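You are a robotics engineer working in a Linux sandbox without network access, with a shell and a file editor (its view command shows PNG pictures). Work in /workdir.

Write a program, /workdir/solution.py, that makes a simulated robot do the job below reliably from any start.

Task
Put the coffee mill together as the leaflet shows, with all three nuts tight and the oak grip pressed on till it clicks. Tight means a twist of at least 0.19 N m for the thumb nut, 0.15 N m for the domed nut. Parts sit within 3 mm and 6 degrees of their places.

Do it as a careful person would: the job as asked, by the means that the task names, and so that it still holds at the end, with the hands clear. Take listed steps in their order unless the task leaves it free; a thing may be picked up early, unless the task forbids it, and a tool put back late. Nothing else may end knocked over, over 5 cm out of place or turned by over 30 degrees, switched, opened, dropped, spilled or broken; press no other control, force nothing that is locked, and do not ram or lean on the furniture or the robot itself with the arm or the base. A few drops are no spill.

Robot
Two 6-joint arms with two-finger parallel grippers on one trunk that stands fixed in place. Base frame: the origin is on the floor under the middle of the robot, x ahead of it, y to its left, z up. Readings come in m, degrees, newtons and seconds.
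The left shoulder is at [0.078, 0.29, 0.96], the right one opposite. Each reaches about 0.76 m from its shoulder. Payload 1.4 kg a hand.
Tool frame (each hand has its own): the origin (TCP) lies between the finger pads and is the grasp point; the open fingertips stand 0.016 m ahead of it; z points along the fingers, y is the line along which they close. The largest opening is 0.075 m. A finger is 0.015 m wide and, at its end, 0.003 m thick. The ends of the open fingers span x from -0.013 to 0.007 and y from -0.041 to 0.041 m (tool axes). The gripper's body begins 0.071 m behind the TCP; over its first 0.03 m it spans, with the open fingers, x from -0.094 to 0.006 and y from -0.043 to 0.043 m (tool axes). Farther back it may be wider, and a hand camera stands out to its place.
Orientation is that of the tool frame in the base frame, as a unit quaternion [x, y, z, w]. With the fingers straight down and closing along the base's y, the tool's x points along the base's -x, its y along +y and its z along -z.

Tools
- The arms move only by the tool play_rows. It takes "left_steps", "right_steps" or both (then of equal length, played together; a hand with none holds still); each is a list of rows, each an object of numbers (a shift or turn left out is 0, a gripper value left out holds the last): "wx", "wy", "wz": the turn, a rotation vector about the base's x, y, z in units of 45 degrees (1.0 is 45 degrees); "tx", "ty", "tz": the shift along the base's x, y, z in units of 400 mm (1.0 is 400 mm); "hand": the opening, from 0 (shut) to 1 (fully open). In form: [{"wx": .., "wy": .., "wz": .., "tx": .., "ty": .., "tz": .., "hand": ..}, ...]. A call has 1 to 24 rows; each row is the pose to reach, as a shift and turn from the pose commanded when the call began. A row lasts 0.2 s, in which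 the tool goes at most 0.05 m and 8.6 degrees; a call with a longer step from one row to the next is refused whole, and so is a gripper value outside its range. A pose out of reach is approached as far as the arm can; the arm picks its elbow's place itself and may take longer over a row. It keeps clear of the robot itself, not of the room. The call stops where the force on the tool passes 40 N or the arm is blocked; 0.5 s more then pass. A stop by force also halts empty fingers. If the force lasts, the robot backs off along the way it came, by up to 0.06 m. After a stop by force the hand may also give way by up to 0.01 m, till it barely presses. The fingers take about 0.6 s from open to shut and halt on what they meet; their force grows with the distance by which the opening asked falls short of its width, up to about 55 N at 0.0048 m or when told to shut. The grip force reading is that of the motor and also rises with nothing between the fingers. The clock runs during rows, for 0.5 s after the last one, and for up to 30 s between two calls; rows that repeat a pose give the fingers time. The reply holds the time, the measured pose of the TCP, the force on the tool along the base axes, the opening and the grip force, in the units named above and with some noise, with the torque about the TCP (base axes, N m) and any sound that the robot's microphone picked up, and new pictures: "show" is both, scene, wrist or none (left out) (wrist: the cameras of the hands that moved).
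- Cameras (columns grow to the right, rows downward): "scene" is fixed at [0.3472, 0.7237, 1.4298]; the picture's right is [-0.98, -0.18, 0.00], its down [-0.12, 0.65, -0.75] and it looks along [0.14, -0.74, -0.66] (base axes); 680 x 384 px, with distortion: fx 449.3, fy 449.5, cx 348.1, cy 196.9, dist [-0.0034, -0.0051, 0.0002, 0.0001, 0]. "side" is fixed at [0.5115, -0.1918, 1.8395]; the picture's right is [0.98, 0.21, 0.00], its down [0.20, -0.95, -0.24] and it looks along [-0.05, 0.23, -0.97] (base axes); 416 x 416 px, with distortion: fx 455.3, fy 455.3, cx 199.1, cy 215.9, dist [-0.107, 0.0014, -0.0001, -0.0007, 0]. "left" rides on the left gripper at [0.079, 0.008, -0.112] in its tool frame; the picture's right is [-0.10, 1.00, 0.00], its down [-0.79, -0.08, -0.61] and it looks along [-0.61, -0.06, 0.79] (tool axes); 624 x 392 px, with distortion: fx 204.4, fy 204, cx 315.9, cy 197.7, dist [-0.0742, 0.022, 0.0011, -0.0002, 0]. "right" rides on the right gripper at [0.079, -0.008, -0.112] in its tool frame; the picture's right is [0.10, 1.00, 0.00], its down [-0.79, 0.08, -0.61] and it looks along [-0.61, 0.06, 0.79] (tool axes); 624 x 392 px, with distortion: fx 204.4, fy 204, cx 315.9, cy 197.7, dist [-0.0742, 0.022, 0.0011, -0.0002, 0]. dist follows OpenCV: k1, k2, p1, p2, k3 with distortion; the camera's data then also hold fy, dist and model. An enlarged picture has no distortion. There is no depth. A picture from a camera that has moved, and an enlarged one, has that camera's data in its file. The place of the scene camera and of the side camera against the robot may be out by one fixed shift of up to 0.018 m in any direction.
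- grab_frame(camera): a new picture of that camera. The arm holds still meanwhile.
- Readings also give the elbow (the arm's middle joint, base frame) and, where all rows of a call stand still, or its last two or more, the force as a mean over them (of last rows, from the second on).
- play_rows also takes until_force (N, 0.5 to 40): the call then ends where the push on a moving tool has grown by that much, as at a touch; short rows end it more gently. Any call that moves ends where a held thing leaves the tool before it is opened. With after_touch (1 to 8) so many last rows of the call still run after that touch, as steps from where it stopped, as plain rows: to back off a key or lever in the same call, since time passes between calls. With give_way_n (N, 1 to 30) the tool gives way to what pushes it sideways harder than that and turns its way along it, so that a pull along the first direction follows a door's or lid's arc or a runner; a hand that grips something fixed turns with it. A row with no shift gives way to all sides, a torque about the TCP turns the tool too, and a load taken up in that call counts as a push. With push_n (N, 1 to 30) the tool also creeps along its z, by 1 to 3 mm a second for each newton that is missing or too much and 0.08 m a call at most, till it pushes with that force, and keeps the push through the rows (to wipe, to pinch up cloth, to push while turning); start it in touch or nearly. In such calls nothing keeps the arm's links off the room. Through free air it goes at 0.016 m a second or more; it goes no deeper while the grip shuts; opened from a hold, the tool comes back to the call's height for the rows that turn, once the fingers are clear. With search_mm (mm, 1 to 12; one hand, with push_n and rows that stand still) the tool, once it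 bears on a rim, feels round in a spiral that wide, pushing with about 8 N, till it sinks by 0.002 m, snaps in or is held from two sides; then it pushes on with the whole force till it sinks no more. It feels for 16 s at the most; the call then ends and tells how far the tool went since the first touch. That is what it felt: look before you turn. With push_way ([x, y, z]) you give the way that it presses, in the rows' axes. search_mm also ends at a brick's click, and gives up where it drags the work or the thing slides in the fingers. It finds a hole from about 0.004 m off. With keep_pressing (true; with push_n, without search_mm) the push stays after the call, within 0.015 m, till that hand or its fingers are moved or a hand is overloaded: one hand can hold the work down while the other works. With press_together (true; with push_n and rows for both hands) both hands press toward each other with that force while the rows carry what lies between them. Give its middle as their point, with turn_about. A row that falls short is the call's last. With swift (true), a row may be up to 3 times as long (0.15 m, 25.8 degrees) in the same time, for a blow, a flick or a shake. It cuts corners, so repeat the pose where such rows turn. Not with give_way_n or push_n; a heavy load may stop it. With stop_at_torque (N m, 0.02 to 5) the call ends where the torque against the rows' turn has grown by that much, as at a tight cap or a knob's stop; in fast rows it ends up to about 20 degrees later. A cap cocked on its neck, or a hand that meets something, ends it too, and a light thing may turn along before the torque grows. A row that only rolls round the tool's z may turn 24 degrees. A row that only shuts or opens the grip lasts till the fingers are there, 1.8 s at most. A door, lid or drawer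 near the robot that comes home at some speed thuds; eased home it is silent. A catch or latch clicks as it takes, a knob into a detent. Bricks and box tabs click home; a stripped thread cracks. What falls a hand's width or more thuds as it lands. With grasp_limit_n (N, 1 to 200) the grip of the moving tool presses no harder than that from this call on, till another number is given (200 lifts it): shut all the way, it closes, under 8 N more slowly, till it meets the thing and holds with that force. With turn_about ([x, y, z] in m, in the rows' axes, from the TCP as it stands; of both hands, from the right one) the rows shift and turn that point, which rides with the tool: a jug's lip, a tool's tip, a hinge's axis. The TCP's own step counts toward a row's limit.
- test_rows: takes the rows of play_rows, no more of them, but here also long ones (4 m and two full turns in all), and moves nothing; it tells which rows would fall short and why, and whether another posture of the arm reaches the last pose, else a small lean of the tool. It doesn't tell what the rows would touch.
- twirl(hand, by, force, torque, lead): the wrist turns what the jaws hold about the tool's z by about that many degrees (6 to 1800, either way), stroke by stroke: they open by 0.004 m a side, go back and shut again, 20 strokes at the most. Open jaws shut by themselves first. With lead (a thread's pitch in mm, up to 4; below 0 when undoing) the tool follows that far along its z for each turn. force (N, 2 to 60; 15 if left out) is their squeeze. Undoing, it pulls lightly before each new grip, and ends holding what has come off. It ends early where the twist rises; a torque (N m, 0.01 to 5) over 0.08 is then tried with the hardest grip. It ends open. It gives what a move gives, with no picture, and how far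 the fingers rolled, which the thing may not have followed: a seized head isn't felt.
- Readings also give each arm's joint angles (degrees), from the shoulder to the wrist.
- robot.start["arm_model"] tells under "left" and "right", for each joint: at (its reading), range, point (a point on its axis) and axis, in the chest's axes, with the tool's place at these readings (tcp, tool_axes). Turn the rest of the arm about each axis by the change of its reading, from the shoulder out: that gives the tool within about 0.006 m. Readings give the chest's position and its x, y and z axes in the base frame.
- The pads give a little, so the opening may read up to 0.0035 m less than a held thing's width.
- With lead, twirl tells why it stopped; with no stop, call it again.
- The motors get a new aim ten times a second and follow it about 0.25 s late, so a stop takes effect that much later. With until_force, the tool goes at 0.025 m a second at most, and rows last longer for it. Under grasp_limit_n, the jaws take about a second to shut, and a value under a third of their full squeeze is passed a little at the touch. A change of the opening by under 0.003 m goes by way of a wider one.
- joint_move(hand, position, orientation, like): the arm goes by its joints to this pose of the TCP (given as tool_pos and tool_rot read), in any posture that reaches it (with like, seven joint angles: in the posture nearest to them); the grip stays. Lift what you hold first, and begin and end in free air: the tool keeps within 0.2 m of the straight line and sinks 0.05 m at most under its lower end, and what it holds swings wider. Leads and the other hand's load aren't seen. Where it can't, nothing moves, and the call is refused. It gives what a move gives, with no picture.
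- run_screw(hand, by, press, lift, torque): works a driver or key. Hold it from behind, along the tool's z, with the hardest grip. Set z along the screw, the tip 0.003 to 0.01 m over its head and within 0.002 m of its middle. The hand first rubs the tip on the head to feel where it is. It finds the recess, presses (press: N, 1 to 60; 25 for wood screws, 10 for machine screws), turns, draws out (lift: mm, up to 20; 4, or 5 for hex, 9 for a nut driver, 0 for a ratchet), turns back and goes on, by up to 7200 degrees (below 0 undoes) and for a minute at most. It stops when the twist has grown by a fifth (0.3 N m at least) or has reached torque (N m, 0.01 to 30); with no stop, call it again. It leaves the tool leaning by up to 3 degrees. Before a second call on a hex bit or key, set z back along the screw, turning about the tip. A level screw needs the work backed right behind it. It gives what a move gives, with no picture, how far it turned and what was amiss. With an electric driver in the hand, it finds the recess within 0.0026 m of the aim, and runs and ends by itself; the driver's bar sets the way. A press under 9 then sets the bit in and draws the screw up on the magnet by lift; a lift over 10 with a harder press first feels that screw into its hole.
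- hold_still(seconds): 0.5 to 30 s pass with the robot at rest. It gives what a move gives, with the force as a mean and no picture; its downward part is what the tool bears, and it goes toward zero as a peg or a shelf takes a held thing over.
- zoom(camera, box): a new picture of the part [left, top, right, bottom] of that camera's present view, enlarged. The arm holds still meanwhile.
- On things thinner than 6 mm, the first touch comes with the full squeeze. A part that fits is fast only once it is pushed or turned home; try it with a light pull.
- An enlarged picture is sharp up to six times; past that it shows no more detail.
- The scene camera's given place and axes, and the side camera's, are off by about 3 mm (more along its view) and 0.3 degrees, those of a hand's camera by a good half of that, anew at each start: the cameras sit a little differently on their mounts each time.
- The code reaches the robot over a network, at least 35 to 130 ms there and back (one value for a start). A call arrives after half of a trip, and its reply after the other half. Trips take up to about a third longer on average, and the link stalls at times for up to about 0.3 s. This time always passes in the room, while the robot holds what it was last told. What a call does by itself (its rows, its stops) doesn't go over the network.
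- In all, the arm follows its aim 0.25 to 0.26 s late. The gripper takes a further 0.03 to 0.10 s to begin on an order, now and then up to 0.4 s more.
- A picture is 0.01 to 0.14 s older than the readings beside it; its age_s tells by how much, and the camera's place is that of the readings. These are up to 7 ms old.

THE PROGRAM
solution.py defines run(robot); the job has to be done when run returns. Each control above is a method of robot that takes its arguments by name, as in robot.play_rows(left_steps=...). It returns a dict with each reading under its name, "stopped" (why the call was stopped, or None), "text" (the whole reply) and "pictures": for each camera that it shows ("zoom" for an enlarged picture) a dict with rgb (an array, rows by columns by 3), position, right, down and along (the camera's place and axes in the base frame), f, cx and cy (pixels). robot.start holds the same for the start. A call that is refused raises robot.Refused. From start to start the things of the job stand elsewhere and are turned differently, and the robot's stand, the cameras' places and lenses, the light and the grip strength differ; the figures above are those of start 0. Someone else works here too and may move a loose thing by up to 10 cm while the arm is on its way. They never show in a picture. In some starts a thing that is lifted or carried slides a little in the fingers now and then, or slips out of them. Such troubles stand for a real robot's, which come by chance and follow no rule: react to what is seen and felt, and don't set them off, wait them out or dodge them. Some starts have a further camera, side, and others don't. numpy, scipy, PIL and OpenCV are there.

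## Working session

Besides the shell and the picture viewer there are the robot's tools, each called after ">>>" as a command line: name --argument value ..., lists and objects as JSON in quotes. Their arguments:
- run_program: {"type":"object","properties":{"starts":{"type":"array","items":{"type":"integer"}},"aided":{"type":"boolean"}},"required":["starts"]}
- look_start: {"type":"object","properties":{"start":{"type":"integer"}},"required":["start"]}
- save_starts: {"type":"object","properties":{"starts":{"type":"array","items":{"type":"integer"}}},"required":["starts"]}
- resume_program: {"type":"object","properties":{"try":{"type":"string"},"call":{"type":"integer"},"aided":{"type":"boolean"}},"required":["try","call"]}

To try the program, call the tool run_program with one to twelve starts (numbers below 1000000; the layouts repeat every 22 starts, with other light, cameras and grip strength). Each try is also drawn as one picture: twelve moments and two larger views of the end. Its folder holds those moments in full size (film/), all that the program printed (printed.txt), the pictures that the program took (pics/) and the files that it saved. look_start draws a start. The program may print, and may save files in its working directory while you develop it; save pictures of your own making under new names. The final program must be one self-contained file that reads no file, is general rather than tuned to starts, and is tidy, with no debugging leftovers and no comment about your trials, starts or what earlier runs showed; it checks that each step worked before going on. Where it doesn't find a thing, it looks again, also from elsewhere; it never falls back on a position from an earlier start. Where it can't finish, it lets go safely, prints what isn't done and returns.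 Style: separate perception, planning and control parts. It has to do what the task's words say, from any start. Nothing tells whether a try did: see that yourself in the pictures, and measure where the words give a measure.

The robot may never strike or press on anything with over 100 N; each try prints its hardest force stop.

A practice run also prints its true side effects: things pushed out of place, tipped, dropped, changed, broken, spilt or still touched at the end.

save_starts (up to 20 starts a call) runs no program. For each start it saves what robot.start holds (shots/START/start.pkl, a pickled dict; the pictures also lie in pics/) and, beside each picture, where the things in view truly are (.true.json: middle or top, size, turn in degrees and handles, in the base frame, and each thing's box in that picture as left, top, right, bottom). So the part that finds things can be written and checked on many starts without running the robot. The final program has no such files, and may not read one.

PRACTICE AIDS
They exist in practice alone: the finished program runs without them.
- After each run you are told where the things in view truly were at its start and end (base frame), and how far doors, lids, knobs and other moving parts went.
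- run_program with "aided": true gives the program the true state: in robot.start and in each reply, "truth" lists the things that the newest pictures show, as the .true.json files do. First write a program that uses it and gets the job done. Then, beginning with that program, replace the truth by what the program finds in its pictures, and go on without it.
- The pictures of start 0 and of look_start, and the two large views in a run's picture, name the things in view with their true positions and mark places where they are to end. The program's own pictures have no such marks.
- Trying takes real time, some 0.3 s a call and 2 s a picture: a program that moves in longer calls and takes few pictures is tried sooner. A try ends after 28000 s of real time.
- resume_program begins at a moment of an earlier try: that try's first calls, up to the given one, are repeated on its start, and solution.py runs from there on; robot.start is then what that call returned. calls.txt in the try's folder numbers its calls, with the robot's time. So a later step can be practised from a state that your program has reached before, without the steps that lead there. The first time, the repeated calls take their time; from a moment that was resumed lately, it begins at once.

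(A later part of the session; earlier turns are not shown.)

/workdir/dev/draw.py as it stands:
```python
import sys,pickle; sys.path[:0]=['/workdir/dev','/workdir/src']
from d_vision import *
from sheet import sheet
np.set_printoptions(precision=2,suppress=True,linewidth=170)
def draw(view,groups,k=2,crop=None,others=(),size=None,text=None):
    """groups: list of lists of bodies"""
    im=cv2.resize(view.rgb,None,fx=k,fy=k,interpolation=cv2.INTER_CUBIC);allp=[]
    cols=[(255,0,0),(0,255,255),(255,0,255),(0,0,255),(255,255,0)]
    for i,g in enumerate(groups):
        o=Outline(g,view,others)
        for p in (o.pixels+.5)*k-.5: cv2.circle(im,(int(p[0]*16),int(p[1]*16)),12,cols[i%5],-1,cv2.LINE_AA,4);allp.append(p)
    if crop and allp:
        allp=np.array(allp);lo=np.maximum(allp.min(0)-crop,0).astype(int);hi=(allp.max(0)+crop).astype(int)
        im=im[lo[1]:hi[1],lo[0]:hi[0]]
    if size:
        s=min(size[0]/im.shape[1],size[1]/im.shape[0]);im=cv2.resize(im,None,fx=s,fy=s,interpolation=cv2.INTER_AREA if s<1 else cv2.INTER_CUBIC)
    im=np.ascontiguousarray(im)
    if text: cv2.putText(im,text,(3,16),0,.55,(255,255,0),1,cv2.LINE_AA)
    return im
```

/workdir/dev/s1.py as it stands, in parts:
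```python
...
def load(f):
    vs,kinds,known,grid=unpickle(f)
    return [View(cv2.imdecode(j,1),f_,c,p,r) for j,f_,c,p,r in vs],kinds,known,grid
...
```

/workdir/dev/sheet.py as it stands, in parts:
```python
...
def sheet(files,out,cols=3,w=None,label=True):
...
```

```bash
cd /workdir; sed -n 1,320p src/i_skills.py
```

```text
from h_arm import *


# ======================================================================================
# Control: skills
# ======================================================================================

def surround(bodies, margin):
    corners = np.concatenate([body.pose(body.shape.corners[::3]) for body in bodies])
    return np.concatenate([corners + way for way in margin * np.r_[np.eye(3), -np.eye(3)]])


class Worker:
    """What the arms can do with the things of a scene. One arm works while the other is parked."""

    SURE, FAINT = 0.4, 0.26
    PECKS = np.array([(0, 0), (0, 0), (1, 0), (-0.5, 0.9), (-0.5, -0.9), (0, 0), (0, 0)]) * MM
    DRAWER_RISES, REAR = np.array([1.2, 2.2, 0.4, 3]) * MM, (0, 0.116, 0)
    SQUARE_TURNS = np.array([0, 0, 14, -14, 28, -28, 44]) * DEG

    def __init__(self, arms, scene):
        self.arms, self.scene, self.planner = arms, scene, Planner(scene, arms)

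    # ---- Looking ----

    def idle(self, arm):
        return self.arms[1 - self.arms.index(arm)]

    def sight(self, arm, bodies, cov, margin, view=None):
        view = view or arm.look(surround(bodies, margin))
        fit = Fit(bodies, cov, [CHEST, *self.scene.without(*bodies)]).locate(view)
        trace(view, fit, bodies[0].kind.name)
        return fit

    def side_view(self, arm, thing):
        """A picture of a thing at the mill from the idle arm, put in place by the mill; or None."""
        other, box = self.idle(arm), self.scene.box
        goal = self.planner.lookout(other, arm)
        if np.abs(other.q - goal).max() > 8 * DEG:
            self.travel(other, goal, Arm.WIDEST)
        lid = box.pose([(x, y, LID * MM) for x in (-0.07, 0.07) for y in (-0.07, 0.07)])
        view = other.look(np.r_[surround([thing], 0.03), lid])
        view.riders += gripper(arm.tool, arm.opening)
        fit = self.sight(other, [part for part in self.scene.mill if part is not thing], spread(4, 0.3), 0, view)
        view.move_to(box.pose @ fit.pose.inv() @ view.pose)
        return view if fit.quality > self.SURE else None

    def sight_twice(self, arm, thing, cov):
        """Fit a thing at the mill to the pictures of both arms: one alone tells its depth poorly."""
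        near = arm.look(surround([thing], 0.008))
        fit = self.sight(arm, [thing], cov, 0, near)
        side = self.side_view(arm, thing)
        if side is None or fit.quality < self.SURE:
            return fit
        ray = unit(fit.pose(thing.shape.centre) - near.pose.p)
        doubt = spread(0.5, 1.5) + block_diag(np.outer(ray, ray) * (3 * MM) ** 2, np.zeros((3, 3)))
        both = Fit([Body(thing.shape, fit.pose)], doubt, fit.others).slide(side).refine([near, side], 3, 3)
        trace(side, both, 'both')
        return both if both.quality > self.SURE else fit

    def watch(self, arm, thing, slack):
        """Look at a thing at rest, which lies within about the slack (mm) of its supposed place, unless it is hidden."""
        if thing is self.scene.box:
            return self.watch_mill(arm, slack)
        for doubt in (slack, slack + 6):
            view = arm.look(surround([thing], 3 * doubt * MM))
            if view.sees(thing.pose(thing.shape.skin), self.scene.without(thing)).mean() < 0.25:
                return
            fit = self.sight(arm, [thing], spread([doubt, doubt, slack / 2], [0.4, 0.4, doubt]), 0, view)
            colour = off_colour(fit.pose(thing.shape.skin), COLOURS[thing.kind], [view], [*fit.bodies, *fit.others])
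            log('  colour', colour)
            if fit.quality > self.SURE + 0.1 * (doubt == slack) and colour < 6:
                thing.pose = fit.pose
                return
        if self.scene.doubts(thing) < 2:
            raise Lost(thing)

    def watch_mill(self, arm, slack, points=np.zeros((0, 3))):
        """Look at the mill, in a picture that also shows the points. Returns that view."""
        for doubt in (slack, 8, 25):
            view = arm.look(np.r_[surround(self.scene.mill, doubt * MM), points])
            fit = self.sight(arm, [part for part in self.scene.mill if part.kind not in (CRANK, GRIP)],
                             spread(doubt, [0.4 + doubt / 12] * 2 + [doubt / 2]), 0, view)
            if fit.quality > self.SURE + 0.1:
                self.scene.move_mill(fit.pose)
                return view
        raise Lost(self.scene.box)

    def watch_load(self, arm, at_mill=False):
        """See how the load sits in the fingers; it may have slid. Returns whether it was seen."""
        thing, fits = arm.load, []
        for shift, turn in (([1.5, 1, 1.5], [1.5, 3, 1.5]), ([5, 1, 5], [3, 12, 3])):
            cov = spread(shift, turn, arm.tool.R, thing.pose.p - arm.tool.p)
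            fits.append(self.sight_twice(arm, thing, cov) if at_mill else self.sight(arm, [thing], cov, 0.005 + 2 * shift[0] * MM))
            if fits[0].quality > 0.55:
                break
        fit = fits[-1] if fits[-1].quality > fits[0].quality + 0.05 else fits[0]
        if fit.quality > self.SURE:
            thing.pose, arm.hold = fit.pose, arm.tool.inv() @ fit.pose
        return fit.quality > self.SURE

    def check_load(self, arm, at_mill=False):
        if not self.watch_load(arm, at_mill):
            raise Trouble(f"the {arm.load.kind.name} is not seen in the fingers")

    # ---- Travelling ----

    def travel(self, arm, goal, opening=None, least=None):
        load = arm.load and arm.hold(arm.load.shape.skin)
        least = least or (0.03 if arm.load else 0.06)
        for _ in range(3):
            path = route(arm, goal, max(opening or 0, arm.opening), self.planner.relief(arm.load), load, least)
            stop = arm.play(path, opening)
            status(arm, 'travel')
            if stop != Arm.SHORT:
                break
        if stop:
            raise Trouble(f"the {arm.side} arm was stopped: {stop}")

    def park(self, arm):
        goal = arm.station(PARK)
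        if norm(arm.tool.p - arm.calibration.tool(goal).p) > 0.03:
            self.travel(arm, goal)

    def reach(self, arm, tool, opening=None):
        goal = arm.calibration.joints(tool)
        if goal is None:
            raise Trouble(f"the {arm.side} arm does not reach")
        self.park(self.idle(arm))
        self.travel(arm, goal, opening)

    # ---- Taking and leaving ----

    def close_on(self, move):
        """Put the fingers round a thing and shut them."""
        arm, thing, grasp = move.arm, move.thing, move.grasp
        thing.pose = move.start
        back = standoff(thing, thing.pose @ grasp.tool)
        self.reach(arm, (thing.pose @ grasp.tool).moved(back), grasp.width + SPARE)
        self.watch(arm, thing, 4)
        if norm(move.start.step_to(thing.pose) * [1, 1, 1, 0, 0, 0.05]) > 0.01:
            raise Trouble(f"the {thing.kind.name} has moved")
        tool = thing.pose @ grasp.tool
        arm.line(tool.moved(back), tool.moved(unit(back) * max(norm(back) - 0.016, 0.012)), pace=0.015)
        self.watch(arm, thing, 1.5)
        arm.settle(thing.pose @ grasp.tool, 1.7 * MM, 0.008)
        log('  off', (arm.tool.inv() @ thing.pose @ grasp.tool).p / MM)
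        hold = arm.tool.inv() @ thing.pose
        arm.grip(0, thing.kind.squeeze)
        status(arm, 'grip')
        if abs(arm.opening + 1.5 * MM - grasp.width) > 4 * MM:
            self.planner.shunned.append((arm, arm.tool))
            self.let_go(arm, thing, grasp.width + SPARE)
            raise Lost(thing)
        arm.load, arm.hold, arm.width = thing, hold, arm.opening

    def take(self, move):
        arm, thing = move.arm, move.thing
        self.close_on(move)
        arm.line(*[arm.wanted.moved(shift) for shift in self.planner.lift_off(thing)], pace=0.01)
        status(arm, 'lift')
        self.check_load(arm)

    def let_go(self, arm, thing, opening, back=None):
        arm.load = None
        arm.grip(opening)
        arm.lose_aim()
        arm.line(arm.tool.moved(standoff(thing, arm.tool) if back is None else back), pace=0.015)

    def leave(self, move):
        """Put the load down on the table."""
        arm, thing = move.arm, move.thing
        self.reach(arm, move.end.moved(0.023 * UP) @ arm.hold.inv())
        self.watch_load(arm)
        arm.line(move.end.moved(0.004 * UP) @ arm.hold.inv(), pace=0.01)
        arm.line(move.end.moved(-0.004 * UP) @ arm.hold.inv(), pace=0.003, touching=True)
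        status(arm, 'down')
        self.let_go(arm, thing, move.grasp.width + SPARE)
        thing.pose = thing.kind.settled(thing.pose)
        self.watch(arm, thing, 2)
        thing.pose = thing.kind.settled(thing.pose)

    def rake(self, move):
        """Press the shut fingertips on a thing and draw it over the table."""
        arm, thing, shift = move.arm, move.thing, move.end.p - move.start.p

        def at(up):
            return (thing.pose @ move.grasp.tool).moved(up * UP)

        self.planner.shunned.append((arm, at(0)))
        self.reach(arm, at(0.025), 0)
        self.watch(arm, thing, 4)
        arm.line(at(0.01), pace=0.01)
        self.watch(arm, thing, 1.5)
        arm.settle(at(0.004), 1.5 * MM, 0.005)
        arm.line(at(-0.014), pace=0.004, touching=True)
        status(arm, 'pressed')
        arm.line(at(-0.014).moved(shift), pace=0.005, touching=True)
        status(arm, 'raked')
        thing.pose = thing.pose.moved((arm.tool.p - at(0).p) * [1, 1, 0])
        arm.lose_aim()
        arm.line(arm.tool.moved(0.03 * UP), pace=0.01)
        self.watch(arm, thing, 5)
        thing.pose = thing.kind.settled(thing.pose)

    def shift(self, move):
        """Bring a thing to another place on the table."""
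        log('SHIFT', move.thing.kind.name, move.cost, move.arm.side, 'rake' * (move.grasp.width == 0), move.start.p, move.end.p,
            'lean', np.arccos(-(move.start @ move.grasp.tool).R[2, 2] * 0.99999) / DEG, 'tilt', move.end.tilt / DEG)
        if move.grasp.width == 0:
            self.rake(move)
        else:
            self.take(move)
            self.leave(move)

    def free_hand(self, arm):
        """Put what the arm holds, if anything, on a free place of the table."""
        if arm.load:
            move = self.planner.setting_down(arm)
            if not move.arm:
                raise Trouble(f"there is no room to put the {arm.load.kind.name} down")
            self.leave(move)

    def lower(self, arm):
        """Let go of what the arm holds, if anything, on whatever lies beneath it."""
        if arm.load:
            heights, skin = self.planner.relief(arm.load).heights, arm.load.pose(arm.load.shape.skin)
            arm.line(arm.tool.moved(-UP * max((skin[:, 2] - heights[FLOOR.index(skin)]).min(), 0)), pace=0.01, touching=True)
            self.let_go(arm, arm.load, arm.opening + SPARE)

    def drag(self, move):
        """Slide the box over the table."""
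        arm, box = move.arm, move.thing
        if not arm:
            raise Trouble("no hand can take hold of the box")
        self.close_on(move)
        start, step = box.pose, box.pose.step_to(move.end)
        try:
            arm.line(*[start.nudged(step * share).moved(0.002 * UP) @ arm.hold.inv() for share in np.linspace(0.1, 1, 10)],
                     pace=0.012, touching=True)
            arm.line(arm.wanted.nudged(box.pose.step_to(move.end) * [1, 1, 0, 0, 0, 1]), pace=0.006, touching=True)
            status(arm, 'dragged')
        finally:
            self.let_go(arm, box, move.grasp.width + SPARE)
        self.watch_mill(arm, 3)
        log('  box off goal', box.pose.step_to(move.end) / np.repeat([MM, DEG], 3))

    # ---- Fitting ----

    def align(self, arm, place, within, point=(0, 0, 0)):
        """Bring the load to a pose in the box's frame, minding most a point of it."""
        thing, box, mark = arm.load, self.scene.box, Pose(point)
        for _ in range(8):
            miss = (thing.pose @ mark).step_to(box.pose @ place @ mark)
            log('  miss', miss / np.repeat([MM, DEG], 3))
            if norm(miss[3:]) > 1.6 * DEG or norm(miss[:3]) > 4 * MM:
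                arm.line(box.pose @ place @ arm.hold.inv(), pace=0.005)
            elif norm(miss[:2]) > within:
                arm.nudge(thing.pose(point), miss[:3], miss[5])
            else:
                return

    def sink(self, arm, depth, pace):
        arm.line(arm.wanted.moved(-self.scene.box.pose.R[:, 2] * depth), pace=pace, touching=True)

    def height(self, thing):
        return self.scene.box.pose.local(thing.pose.p)[2]

    def thread(self, arm, place, gate, seat):
        """Pass the load's foot through an opening; where it meets the rim, look again and try beside, or turned."""
        thing, box, aligned = arm.load, self.scene.box, place.R
        for attempt, (offset, turn) in enumerate(zip(self.PECKS, self.SQUARE_TURNS)):
            if gate == SQUARE * MM:
                offset, place.R = 0, rot_z(turn) @ aligned
            above = Pose([*place.p[:2] + offset, gate + 0.003], place.R)
            arm.line(box.pose @ above @ arm.hold.inv(), pace=0.006)
            self.watch_mill(arm, 1)
            if thing.kind is GRIP:
                place.p[:2] = self.watch_pin(arm)[:2]
                above.p[:2] = place.p[:2] + offset
            if attempt:
                self.check_load(arm, at_mill=True)
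            self.align(arm, above, seat.play)
            self.sink(arm, self.height(thing) - max(gate - 0.008, seat.rest - 0.003), 0.002)
            short = self.height(thing) - gate
            status(arm, f'gate {short / MM:.1f} at {(box.pose.local(thing.pose.p) - place.p)[:2] / MM}')
            if short < -min(4 * MM, 0.55 * (gate - seat.rest)):
                return
            arm.line(arm.tool.moved(0.004 * UP), pace=0.004)
        self.planner.shunned.append((arm, box.pose @ place @ arm.hold.inv()))
        arm.line(arm.tool.moved((seat.over + 0.014 - self.height(thing)) * UP), pace=0.006)
        raise Trouble(f"the {thing.kind.name} does not go in")

    def insert(self, move, seat):
        """Thread the load through its gates and leave it where it comes to rest."""
        arm, thing, box = move.arm, move.thing, self.scene.box
        place = box.pose.inv() @ move.end
        over = Pose([*place.p[:2], seat.over + 0.014], place.R)
        self.reach(arm, box.pose @ over @ arm.hold.inv())
        self.watch_mill(arm, 3)
        self.check_load(arm, at_mill=True)
        slid, through = move.grasp.tool.step_to(arm.hold.inv()), Pose([*place.p[:2], max(seat.gates[-1] - 0.006, seat.rest + 0.002)], place.R)
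        if norm(slid[:3]) > 6 * MM or norm(slid[3:]) > 8 * DEG:
            log('SLID', slid / np.repeat([MM, DEG], 3))
            if rate(arm, box.pose @ through @ arm.hold.inv(), move.grasp.width + 8 * MM, self.planner.relief(thing)) == NEVER:
                raise Trouble(f"the {thing.kind.name} has slid in the fingers")
        arm.line(box.pose @ over.moved(-0.006 * UP) @ arm.hold.inv(), pace=0.004)
        if seat.over > seat.gates[0]:
            self.align(arm, over.moved(-0.006 * UP), 1.5 * MM)
        for gate in seat.gates:
            self.thread(arm, place, gate, seat)
        self.sink(arm, box.pose.local((arm.wanted @ arm.hold).p)[2] - seat.rest + 0.003, 0.005)
        status(arm, f'home {(self.height(thing) - seat.rest) / MM:.1f}')
        if thing.kind is GRIP:
            self.press(arm)
        self.let_go(arm, thing, move.grasp.width + 8 * MM)
        self.confirm(arm, thing, seat, place)

    def confirm(self, arm, thing, seat, place):
        """Check that a part has come to rest in its seat."""
```

```bash
cd /workdir; sed -n 320,600p src/i_skills.py
```

```text
        """Check that a part has come to rest in its seat."""
        rest = place.p[2] if thing.kind is GRIP else seat.rest
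        thing.pose = self.scene.box.pose @ Pose([*place.p[:2], rest], place.R)
        miss = self.inspect(arm, thing, place)
        if norm(miss[:2]) > 3 * MM or not -4 * MM < miss[2] < rest - place.p[2] + 4 * MM:
            raise Trouble(f"the {thing.kind.name} is not in its place")
        self.scene.seated[seat] = thing

    def watch_square(self, arm):
        """See how the spindle's square stands."""
        spindle = self.scene.first(SPINDLE)
        top = Body(SPINDLE_TOP, spindle.pose)
        self.watch_mill(arm, 1)
        views = [view for view in (arm.look(surround([top], 0.008)), self.side_view(arm, top)) if view]
        turns = np.arange(0, 90, 7.5) * DEG
        fits = [[Fit([Body(SPINDLE_TOP, spindle.pose @ upright((0, 0, 0), turn))], spread(0.7, [0.5, 0.5, 0.5]),
                     self.scene.without(spindle)).locate(view) for view in views] for turn in turns]
        merits = np.array([np.mean([fit.quality for fit in pair]) for pair in fits])
        log('SQUARE', np.array([[fit.quality for fit in pair] for pair in fits]).T, (self.scene.box.pose.inv() @ spindle.pose).yaw / DEG)
        for view, fit in zip(views, fits[merits.argmax()]): trace(view, fit, 'square')
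        if merits.max() > merits[0] + 0.04:
            spindle.pose = spindle.pose @ upright((0, 0, 0), turns[merits.argmax()])

    def press(self, arm):
        """Press the load down till it is heard to click, or yields no more."""
        for _ in range(8):
            self.sink(arm, 0.003, 0.002)
            status(arm, f'press {self.height(arm.load) / MM:.1f}')
            if any(sound in arm.reply["text"] for sound in ("snap", "click")):
                return self.sink(arm, 0.003, 0.002)

    def inspect(self, arm, thing, place):
        """Measure how far a part lies from its place in the box's frame."""
        box, before = self.scene.box, self.scene.box.pose.inv() @ thing.pose
        self.watch_mill(arm, 2)
        thing.pose = box.pose @ before
        fits = []
        for shift in ([0.7, 0.7, 2], [2, 2, 10]):
            fits.append(self.sight_twice(arm, thing, spread(shift, [1, 5 if thing.kind is CRANK else 1, 3], thing.pose.R)))
            if fits[-1].quality > self.SURE:
                break
        fit = fits[-1] if fits[-1].quality > self.SURE else fits[0]
        if fit.quality < self.FAINT:
            raise Lost(thing)
        thing.pose = fit.pose
        miss = place.step_to(box.pose.inv() @ thing.pose)
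        log('  SEATED', thing.kind.name, miss / np.repeat([MM, DEG], 3))
        return miss

    def advance(self, arm, place, depths):
        """Carry the drawer on from a pose in the box's frame, step by step till it lags. Returns how far it got."""
        box, drawer = self.scene.box, arm.load
        for depth in depths:
            arm.line(box.pose @ place.moved([0, depth, 0]) @ arm.hold.inv(), pace=0.005)
            gone = box.pose.local(drawer.pose.p)[1] - place.p[1]
            status(arm, f'advance {depth / MM:.0f} rear {box.pose.local(drawer.pose(self.REAR)) / MM} front {box.pose.local(drawer.pose.p)[::2] / MM}')
            if gone < depth - 0.005:
                break
        return gone

    def slide_drawer(self, move):
        """Feel for the ledge of the box with the drawer's rear end, and slide it most of the way in just clear of that."""
        arm, drawer, box = move.arm, move.thing, self.scene.box
        out = Planner.DRAWER_OUT
        over = Pose(out.p + 0.005 * UP, rot_x(-0.7 * DEG))
        self.reach(arm, box.pose @ over.moved([0, -0.004, 0.025]) @ arm.hold.inv())
        self.check_load(arm)
        self.watch_mill(arm, 3)
        for rise in self.DRAWER_RISES:
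            arm.line(box.pose @ over @ arm.hold.inv(), pace=0.007)
            self.watch_mill(arm, 1)
            self.align(arm, over, 1.2 * MM, self.REAR)
            self.sink(arm, box.pose.local(drawer.pose(self.REAR))[2] - (LEDGE - 2.5) * MM, 0.003)
            status(arm, f'ledge {box.pose.local(drawer.pose(self.REAR)) / MM}')
            ledge = np.clip(box.pose.local(drawer.pose(self.REAR))[2], (LEDGE - 1) * MM, (LEDGE + 1.5) * MM)
            gone = self.advance(arm, Pose([*out.p[:2], ledge + rise]), np.array([0, 5, 11, 18, 28, 42, 60, 83]) * MM)
            if gone > 0.035:
                break
            self.check_load(arm)
        else:
            self.planner.shunned.append((arm, box.pose @ Planner.DRAWER_IN @ arm.hold.inv()))
            arm.line(box.pose @ over @ arm.hold.inv(), box.pose @ over.moved([0, -0.004, 0.01]) @ arm.hold.inv(), pace=0.007)
            raise Trouble("the drawer does not enter the box")
        self.watch_mill(arm, 2)
        self.let_go(arm, drawer, move.grasp.width + 8 * MM, -0.05 * arm.tool.R[:, 2])
        drawer.pose = box.pose @ Pose([0, box.pose.local(drawer.pose.p)[1], out.p[2]])
        self.scene.seated[SEATS[0]] = drawer

    def push_drawer(self, drawer):
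        """Push the drawer home by its knob, each time a little harder."""
        box, home = self.scene.box, SEATS[0].pose
        for beyond in (0.014, 0.02, 0.026, 0.032):
            clear = home.p[1] - box.pose.local(drawer.pose.p)[1] + 0.012
            move = self.planner.pushing(box.pose, self.planner.relief(drawer), clear)
            arm = move.arm
            if not arm:
                raise Trouble("no arm can push the drawer home")

            def at(out, up=0.0):
                return box.pose @ home.moved([0, -out, up]) @ move.grasp.tool

            self.reach(arm, at(clear, 0.05), 0)
            self.watch_mill(arm, 2)
            arm.line(at(clear), pace=0.012)
            arm.line(at(-beyond), pace=0.005, touching=True)
            status(arm, 'pushed')
            drawer.pose = box.pose @ home
            arm.line(at(0.012), at(0.012, 0.05), pace=0.015)
            self.watch_mill(arm, 3)
            fit = self.sight(arm, [drawer], spread([0.7, 5, 0.7], 0.3, box.pose.R), 0.01)
            log('  DRAWER', home.step_to(box.pose.inv() @ fit.pose)[:3] / MM)
            if fit.quality > self.FAINT:
                drawer.pose = fit.pose
                if box.pose.local(drawer.pose.p)[1] > home.p[1] - 1.6 * MM:
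                    return
        raise Trouble("the drawer is not home")

    # ---- Screwing ----

    def wind(self, arm, nut, azimuths):
        """Turn a nut through the azimuths with a light grip. Returns whether it met a twist."""
        foot = nut.pose.p
        arm.line(turning(foot, azimuths[0]), pace=0.01)
        arm.grip(0, 15)
        way = [turning(foot - 0.6 * MM * UP * k / len(azimuths), azimuth) for k, azimuth in enumerate(azimuths)]
        stop = arm.line(*way[1:], pace=0.08, swift=True, touching=True, stop_at_torque=0.12)
        status(arm, f'wound {self.height(nut) / MM:.1f} twist {arm.twist}')
        return bool(stop) or arm.twist > 0.15

    def wind_back(self, arm, foot, azimuths, to=None):
        """Open the fingers round a nut with its foot there, and turn them to one of the azimuths, as a rule the first."""
        arm.grip(0.036)
        ends = wrap(np.array([azimuth_of(arm.tool), azimuths[0] if to is None else to]) - azimuths.mean()) + azimuths.mean()
        arm.lose_aim()
        if arm.line(*[turning(foot, a) for a in np.linspace(*ends, 10)], pace=0.13, swift=True):
            raise Trouble(f"the {arm.side} hand does not get round the nut")

    def tighten(self, arm, nut, azimuths, twist):
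        """Turn on in small steps with the hardest grip. Returns whether the twist was reached."""
        arm.line(turning(nut.pose.p, azimuths[0]), pace=0.01)
        arm.grip(0)
        turned, strained, firm = 0.0, 0.0, 0
        while turned < azimuths[0] - azimuths[-1] and strained < 25 * DEG and firm < 2:
            step = (1.5 if arm.twist > 0.18 else 3) * DEG
            turned, strained = turned + step, strained + step * (arm.twist > 0.23)
            arm.line(turning(nut.pose.p, azimuths[0] - turned), touching=True, rest=3)
            log('  twist', arm.twist, 'lag', arm.tool.step_to(arm.wanted)[5] / DEG, 'turned', turned / DEG)
            firm = firm + 1 if arm.twist > twist else 0
            if turned > 40 * DEG and arm.twist < 0.1:
                return False
        return firm > 1 or strained >= 25 * DEG

    def watch_nut(self, arm, nut):
        """See the mill, and how far down its thread the nut has got."""
        view = self.watch_mill(arm, 1.5)
        nut.pose = self.sight(arm, [nut], spread([0.1, 0.1, 1], 0.1, self.scene.box.pose.R), 0, view).pose

    def crank_at(self, turn, droop=0.0):
        return self.scene.box.pose @ Pose([0, 0, SHOULDER * MM], rot_z(turn) @ rot_y(droop))

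    def watch_crank(self, arm):
        """See the mill, and which way its crank points. Returns the crank's turn in the box's frame."""
        crank, box = self.scene.first(CRANK), self.scene.box
        view = self.watch_mill(arm, 2, np.array([self.crank_at(a)([0.1, 0, 0.03]) for a in range(6)]))
        others = [thing for thing in self.scene.without(crank) if thing.kind is not GRIP]
        fits = [Fit([Body(crank.shape, self.crank_at(turn, droop))], spread(0.7, [0.5, 0.5, 3]), others).refine([view], 6, 3)
                for turn, droop in np.array([*product(range(0, 360, 4), (0, 8))]) * DEG]
        fit = max(fits, key=lambda fit: fit.quality * min(fit.shown, 60))
        trace(view, fit, 'crank')
        if fit.quality < self.SURE:
            raise Trouble("the crank is not to be seen on the spindle")
        turn = (box.pose.inv() @ fit.pose).yaw
        change = self.crank_at(turn) @ crank.pose.inv()
        for thing in self.scene.mill:
            if thing.kind in (CRANK, GRIP):
                thing.pose = change @ thing.pose
        return turn

    def watch_pin(self, arm):
        """See where the tip of the crank's pin is in the box's frame."""
        crank, box = self.scene.first(CRANK), self.scene.box
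        crank.pose = self.crank_at((box.pose.inv() @ crank.pose).yaw)
        fit = self.sight_twice(arm, crank, spread(0.7, [0.5, 0.5, 2]))
        if fit.quality > self.SURE:
            crank.pose = fit.pose
        log('  pin', box.pose.local(crank.pose([PIN * MM, 0, 0.034])) / MM)
        return box.pose.local(crank.pose([PIN * MM, 0, 0.034]))

    def hover(self, nut):
        """Bring a hand over a nut. Returns the arm, and the azimuths through which it can turn there."""
        arm, azimuths = self.planner.stroke(nut.pose.moved(0.002 * UP), self.planner.relief(nut))
        if len(azimuths) < 7:
            raise Trouble(f"no arm can turn the {nut.kind.name}")
        log('HOVER', arm.side, azimuths[[0, -1]] / DEG)
        self.reach(arm, self.planner.over_nut(arm, nut, azimuths), 0.036)
        self.watch_mill(arm, 3)
        return arm, azimuths

    def descend(self, arm, nut):
        arm.line(turning(nut.pose.p, azimuth_of(arm.tool)), pace=0.01)

    def rise(self, arm, nut, azimuths):
        over = self.planner.over_nut(arm, nut, azimuths)
        self.wind_back(arm, nut.pose.p, azimuths, azimuth_of(over))
        arm.line(over, pace=0.015)

    def screw(self, nut, seat):
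        """Run a nut down and tighten it. For the domed nut, the other hand keeps the crank from turning."""
        arm, azimuths = self.hover(nut)
        holder = self.idle(arm)
        self.descend(arm, nut)
        if nut.kind is DOME:
            azimuths = self.brace(holder, arm, azimuths)
        self.wind_back(arm, nut.pose.p, azimuths)
        for _ in range(500 // len(azimuths)):
            self.watch_nut(arm, nut)
            stiff = self.wind(arm, nut, azimuths)
            self.wind_back(arm, nut.pose.p, azimuths)
            if stiff:
                self.watch_nut(arm, nut)
                if self.height(nut) < seat.pose.p[2] + 3.5 * MM:
                    tight = self.tighten(arm, nut, azimuths, seat.twist)
                    self.wind_back(arm, nut.pose.p, azimuths)
                    if tight:
                        break
        else:
            raise Trouble(f"the {nut.kind.name} does not get tight")
        self.watch_nut(arm, nut)
        log('  TIGHT', self.height(nut) / MM)
        if nut.kind is DOME:
            holder.lose_aim()
            holder.line(holder.tool.moved(-0.06 * holder.tool.R[:, 2]), pace=0.015)
            self.park(holder)
        self.rise(arm, nut, azimuths)
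        if nut.kind is DOME:
            self.watch_crank(arm)

    def brace(self, arm, turner, azimuths):
        """Put an arm's shut fingers in the crank's way. Returns the azimuths left to the turning hand."""
        self.watch_crank(turner)
        move, left = self.planner.bracing(arm, turner, azimuths)
        if not move.arm:
            raise Trouble("no hand can hold the crank")
        log('BRACE', move.cost, move.end.p, move.end.R[:, 2], move.end.R[:, 0], left[[0, -1]] / DEG)
        place = self.scene.box.pose.inv() @ move.end
        self.wind_back(turner, self.scene.first(DOME).pose.p, azimuths, left[0])
        mill = self.scene.box.pose
        self.travel(arm, arm.calibration.joints(move.end.moved(-0.06 * move.end.R[:, 2])), 0)
        self.watch_mill(arm, 3)
        arm.settle(self.scene.box.pose @ place, 2 * MM, 0.012)
        status(arm, 'braced')
        self.scene.move_mill(mill)
        return left

    def set_crank(self):
        """Turn the tight domed nut, and the crank with it, till the crank points along the bridge."""
        nut, crank = self.scene.first(DOME), self.scene.first(CRANK)
        turn = (self.scene.box.pose.inv() @ crank.pose).yaw
        if abs(turn) < 2.5 * DEG:
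            return
        arm, azimuths = self.hover(nut)
        for attempt in range(8):
            turn = self.watch_crank(arm)
            log('  crank at', turn / DEG)
            if abs(turn) < 1.5 * DEG + attempt * 0.4 * DEG:
                return
            turn = min(turn % (2 * np.pi), azimuths[0] - azimuths[-1]) if abs(turn) > 20 * DEG else turn
            first = azimuths.mean() + turn / 2
            self.descend(arm, nut)
            self.wind_back(arm, nut.pose.p, azimuths, first)
            arm.grip(0, 15)
            arm.line(*[turning(nut.pose.p, first - a) for a in np.linspace(0, turn, 10)[1:]], pace=0.03, touching=True)
            self.rise(arm, nut, azimuths)
        raise Trouble("the crank does not stay along the bridge")
```

```bash
cd /workdir; ls runs | sed 's/_start.*//' | uniq -c | tail -12; grep -l SLIPPED runs/*/log.txt | wc -l; grep -A1 -H SLIPPED runs/*/log.txt | cut -c1-210 | grep -v '^--' | tail -60
```

```text
      1 026
      1 027
      1 028
      1 029
      1 030
      1 031
      1 032
      1 033
     11 034
     10 035
      8 036
     12 037
8
runs/036_start29/log.txt:678   SLIPPED: t989 short [  60.7 -100.6   -0.     0.7   -2.2  -18.7] F [ 0.  0. -1.] open 0.0 stopped in row 11 (right hand): the held thing left the tool; the commanded pose is now th
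runs/036_start29/log.txt-678 TROUBLE the spring is not where it was 
runs/036_start31/log.txt:93   SLIPPED: t112 short [ 2.3 -0.4  3.7 -0.2  0.3 -0.1] F [-0.  0.  0.] open 0.0  
runs/036_start31/log.txt-93 TROUBLE the drawer is not where it was 
runs/036_start33/log.txt:335   SLIPPED: t455 short [-113.3  137.9   57.    -0.3   -0.2   12.5] F [ 1.  0. -0.] open 0.0 stopped in row 8 (right hand): the held thing left the tool; the commanded pose is now the
runs/036_start33/log.txt-335 TROUBLE the spacer is not where it was 
runs/037_start46/log.txt:832   SLIPPED: t1174 short [-0.9 -0.4  1.4  0.1  0.4  0. ] F [ 1. -0. -0.] open 0.0  
runs/037_start46/log.txt-832 TROUBLE the crank is not where it was 
runs/037_start49/log.txt:233   SLIPPED: t328 short [ 93.8 -62.2 -86.7   2.4   1.1 -99. ] F [ 0.  0. -0.] open 0.0 stopped in row 9 (left hand): the held thing left the tool; the commanded pose is now the measur
runs/037_start49/log.txt-233 TROUBLE the drawer is not where it was 
runs/037_start57/log.txt:356   SLIPPED: t506 short [ 2.9 -2.9  2.8 -0.6 -0.7 -0.1] F [ 1. -0. -0.] open 0.0  
runs/037_start57/log.txt-356 TROUBLE the bridge is not where it was 
runs/037_start57/log.txt:383   SLIPPED: t547 short [-11.1   7.  -23.1  -0.1   3.6   0. ] F [ 0.  1. -0.] open 0.0 stopped in row 12 (left hand): the held thing left the tool; the commanded pose is now the measu
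runs/037_start57/log.txt-383 TROUBLE the bridge is not where it was 
runs/037_start62/log.txt:93   SLIPPED: t110 short [ 4.4  1.3  4.1 -0.  -0.7  0.1] F [1. 1. 0.] open 0.0  
runs/037_start62/log.txt-93 TROUBLE the drawer is not where it was 
runs/037_start62/log.txt:154   SLIPPED: t192 short [-1.7 -0.9 -0.3  0.2 -0.3  0.4] F [ 0.  1. -0.] open 0.0 stopped in row 7 (left hand): the held thing left the tool; the commanded pose is now the measured one
runs/037_start62/log.txt-154 TROUBLE the thumb nut is not where it was 
runs/037_start62/log.txt:285   SLIPPED: t383 short [-145.9  -55.7  -94.7   -4.1    4.7  -53.3] F [-2.  0. -1.] open 13.0 stopped in row 14 (left hand): the held thing left the tool; the commanded pose is now th
runs/037_start62/log.txt-285 TROUBLE the ring burr is not where it was 
runs/037_start62/log.txt:360   SLIPPED: t468 short [ -55.5  -11.  -106.7   -0.9    0.   -15. ] F [ 0. -0.  1.] open 10.7 stopped in row 18 (left hand): the held thing left the tool; the commanded pose is now th
runs/037_start62/log.txt-360 TROUBLE the ring burr is not where it was 
runs/037_start65/log.txt:205   SLIPPED: t288 short [-33.5  18.  -49.7  -0.5   0.1   7.8] F [-0. -1. -0.] open 0.0 stopped in row 19 (right hand): the held thing left the tool; the commanded pose is now the meas
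runs/037_start65/log.txt-205 TROUBLE the spindle is not where it was 
```

```bash
cd /workdir; cat dev/dbg.py dev/s1.py dev/s2.py dev/truth.py; grep -n "def free_mask" -A14 src/e_calib.py
```

```text
"""debug hooks, injected as builtins (their call lines are stripped from the final program)"""
import os;os.environ['OPENBLAS_NUM_THREADS']='1'
import builtins,pickle,time,sys,numpy as np,cv2
np.set_printoptions(precision=2,suppress=True,linewidth=170)
class S: robot=None;file=None;n=0;pics=True
def log(*a):
    t=' '.join('%.2f'%x if isinstance(x,(float,np.floating)) else str(x) for x in a)
    if S.robot is None: print(t);return
    if S.file is None: S.file=open('log.txt','w')
    S.file.write(f'{S.robot.n} {t}\n');S.file.flush()
def trace(view,fit,text):
    from draw import draw
    from a_base import MM,DEG
    d=fit.guess.step_to(fit.pose)/np.repeat([MM,DEG],3)
    log(f'  see {text} q{fit.quality:.2f} n{fit.shown:.0f} d',np.round(d,1))
    if S.robot is not None and S.pics:
        os.makedirs('t',exist_ok=True);S.n+=1
        import rig
        with open(f't/{S.robot.n:04d}_{S.n%10}.pkl','wb') as f: rig.P(f).dump((cv2.imencode('.png',view.rgb)[1],view.f,view.centre,view.pose,view.riders,fit))
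        cv2.imwrite(f't/{S.robot.n:04d}_{S.n%10}.jpg',draw(view,[fit.bodies],1,others=fit.others,text=f'{S.robot.n} {text} {fit.quality:.2f}')[...,::-1])
def status(arm,text=''):
    from a_base import MM,DEG
    r=arm.reply;x=[l for l in r['text'].split('\n') if 'sound' in l.lower() or 'heard' in l.lower()]
    log(f'  {text}: t{r["t"]:.0f} short',np.round(arm.tool.step_to(arm.wanted)/np.repeat([MM,DEG],3),1),'F',np.round(arm.force),'open %.1f'%(arm.opening/MM),r['stopped'] or '',x or '')
builtins.log=log;builtins.trace=trace;builtins.status=status;builtins.checkpoint=lambda *a:None
from rig import *
from draw import draw
from sheet import sheet
import glob
def load(f):
    vs,kinds,known,grid=unpickle(f)
    return [View(cv2.imdecode(j,1),f_,c,p,r) for j,f_,c,p,r in vs],kinds,known,grid
if __name__=='__main__':
  fs=[]
  for f in sys.argv[1:]:
    f='/workdir/runs/'+f;views,kinds,known,grid=load(f);t=time.process_time()
    F=Finder(views,grid,2,np.ones(FLOOR.shape));found=F.find_all(kinds,known,True)
    print(f[14:],len(views),[k.name for k in kinds],[(t.kind.name,t.centre,round(t.merit,2),round(t.pose.tilt/DEG)) for t in found],'cpu %.1f'%(time.process_time()-t))
    for t in found:
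        for v in best_views(views,t,known,2):
            im=draw(v,[[t]],1,others=known,text='%s %.2f'%(t.kind.name,t.merit))[...,::-1];x,y=v.project(t.centre).astype(int)
            im=np.pad(im,((100,100),(100,100),(0,0)))[y:y+200,x:x+200];fs.append(f'/tmp/s{len(fs)}.png');cv2.imwrite(fs[-1],cv2.resize(im,None,fx=2,fy=2))
  if fs: sheet(fs,'/workdir/dev/v.png',6,260,False)
"""s2.py n r run/search.pkl x y z ...: crops of the best views round a point"""
from s1 import *
n,r=int(sys.argv[1]),float(sys.argv[2]);a=sys.argv[3:];fs=[]
while a:
    f,p,a=a[0],np.array(a[1:4],float),a[4:]
    views,kinds,known,grid=load('/workdir/runs/'+f)
    for v in best_views(views,Body(NUT.shape,Pose(p)),known,n):
        h=int(r*v.scale(p));x,y=v.project(p).astype(int)
        im=np.pad(v.rgb[...,::-1],((h,h),(h,h),(0,0)))[y:y+2*h,x:x+2*h];fs.append(f'/tmp/s{len(fs)}.png');cv2.imwrite(fs[-1],cv2.resize(im,(300,300),interpolation=cv2.INTER_CUBIC))
sheet(fs,'/workdir/dev/v.png',5,300,False)
import json,glob,pickle,numpy as np
def things(s):
    T={}
    for f in glob.glob(f'/workdir/shots/{s%22}/pics/*.true.json'):
        for t in json.load(open(f))['things']:
            T[(t['name'],tuple(t['centre']))]=t
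    return list(T.values())
def start(s): return pickle.load(open(f'/workdir/shots/{s}/start.pkl','rb'))
59:def free_mask(view):
60-    """The pixels that the gripper leaves free."""
61-    mask = np.full(view.rgb.shape[:2], 255, np.uint8)
62-    for body in view.riders:
63-        for solid in body.shape.solids:
64-            corners = body.pose(solid)
65-            pixels = view.project(corners[view.pose.local(corners)[:, 2] > 0.01])
66-            if len(pixels) > 2:
67-                cv2.fillConvexPoly(mask, cv2.convexHull(np.clip(pixels, -4000, 4000).astype(np.int32)), 0)
68-    return cv2.erode(mask, np.ones((9, 9), np.uint8))
69-
70-
71-def feature_tracks(views):
72-    """Spots that several views share: for each sighting its view, its spot and its pixel."""
73-    sift, pixels, looks = cv2.SIFT_create(700, contrastThreshold=0.015), [], []
```

```bash
cd /workdir; ls runs/*/search_*.pkl | wc -l; ls runs/037*/search_*.pkl | sed 's/runs.037_//' | tr '\n' ' '; cat > dev/s3.py <<'E'
from s1 import *
fs=[]
for f in sys.argv[1:]:
    f,k=f.split(':');views,kinds,known,grid=load('/workdir/runs/'+f)
    fs.append(f'/tmp/s{len(fs)}.png');cv2.imwrite(fs[-1],views[int(k)].rgb[...,::-1])
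sheet(fs,'/workdir/dev/v.png',3,520,False)
E
dev/py s3.py 037_start62/search_561.pkl:0 037_start57/search_400.pkl:3 037_start49/search_249.pkl:0 037_start65/search_243.pkl:15 037_start62/search_561.pkl:4 037_start57/search_400.pkl:7 037_start49/search_249.pkl:4 037_start65/search_243.pkl:21 037_start65/search_243.pkl:9; cat dev/sheet.py
```

```text
145
start46/search_160.pkl start46/search_236.pkl start46/search_848.pkl start47/search_104.pkl start47/search_186.pkl start49/search_163.pkl start49/search_193.pkl start49/search_249.pkl start49/search_270.pkl start49/search_332.pkl start49/search_350.pkl start49/search_372.pkl start50/search_104.pkl start50/search_126.pkl start52/search_105.pkl start52/search_165.pkl start56/search_139.pkl start56/search_260.pkl start56/search_282.pkl start56/search_344.pkl start56/search_365.pkl start57/search_164.pkl start57/search_373.pkl start57/search_400.pkl start57/search_422.pkl start59/search_146.pkl start62/search_109.pkl start62/search_172.pkl start62/search_216.pkl start62/search_301.pkl start62/search_327.pkl start62/search_348.pkl start62/search_376.pkl start62/search_397.pkl start62/search_459.pkl start62/search_477.pkl start62/search_499.pkl start62/search_561.pkl start62/search_581.pkl start62/search_602.pkl start62/search_665.pkl start62/search_683.pkl start62/search_705.pkl start62/search_767.pkl start62/search_785.pkl start62/search_807.pkl start62/search_869.pkl start64/search_105.pkl start64/search_127.pkl start64/search_189.pkl start65/search_221.pkl start65/search_243.pkl start65/search_262.pkl start65/search_281.pkl start65/search_300.pkl start65/search_319.pkl import sys,glob,numpy as np,cv2
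def sheet(files,out,cols=3,w=None,label=True):
    ims=[]
    for f in files:
        im=cv2.imread(f) if isinstance(f,str) else np.ascontiguousarray(f[...,::-1])
        if w: im=cv2.resize(im,(w,int(round(im.shape[0]*w/im.shape[1]))),interpolation=cv2.INTER_AREA)
        if label and isinstance(f,str): cv2.putText(im,f.split('/')[-1][:-4],(3,14),0,.5,(0,255,255),1)
        ims.append(im)
    H=max(i.shape[0] for i in ims);W=max(i.shape[1] for i in ims)
    rows=(len(ims)+cols-1)//cols
    S=np.zeros((rows*H,cols*W,3),np.uint8)
    for k,i in enumerate(ims): S[k//cols*H:k//cols*H+i.shape[0],k%cols*W:k%cols*W+i.shape[1]]=i
    cv2.imwrite(out,S)
if __name__=='__main__':
    sheet(sys.argv[3:],'/workdir/dev/v.png',int(sys.argv[1]),int(sys.argv[2]) or None)
```

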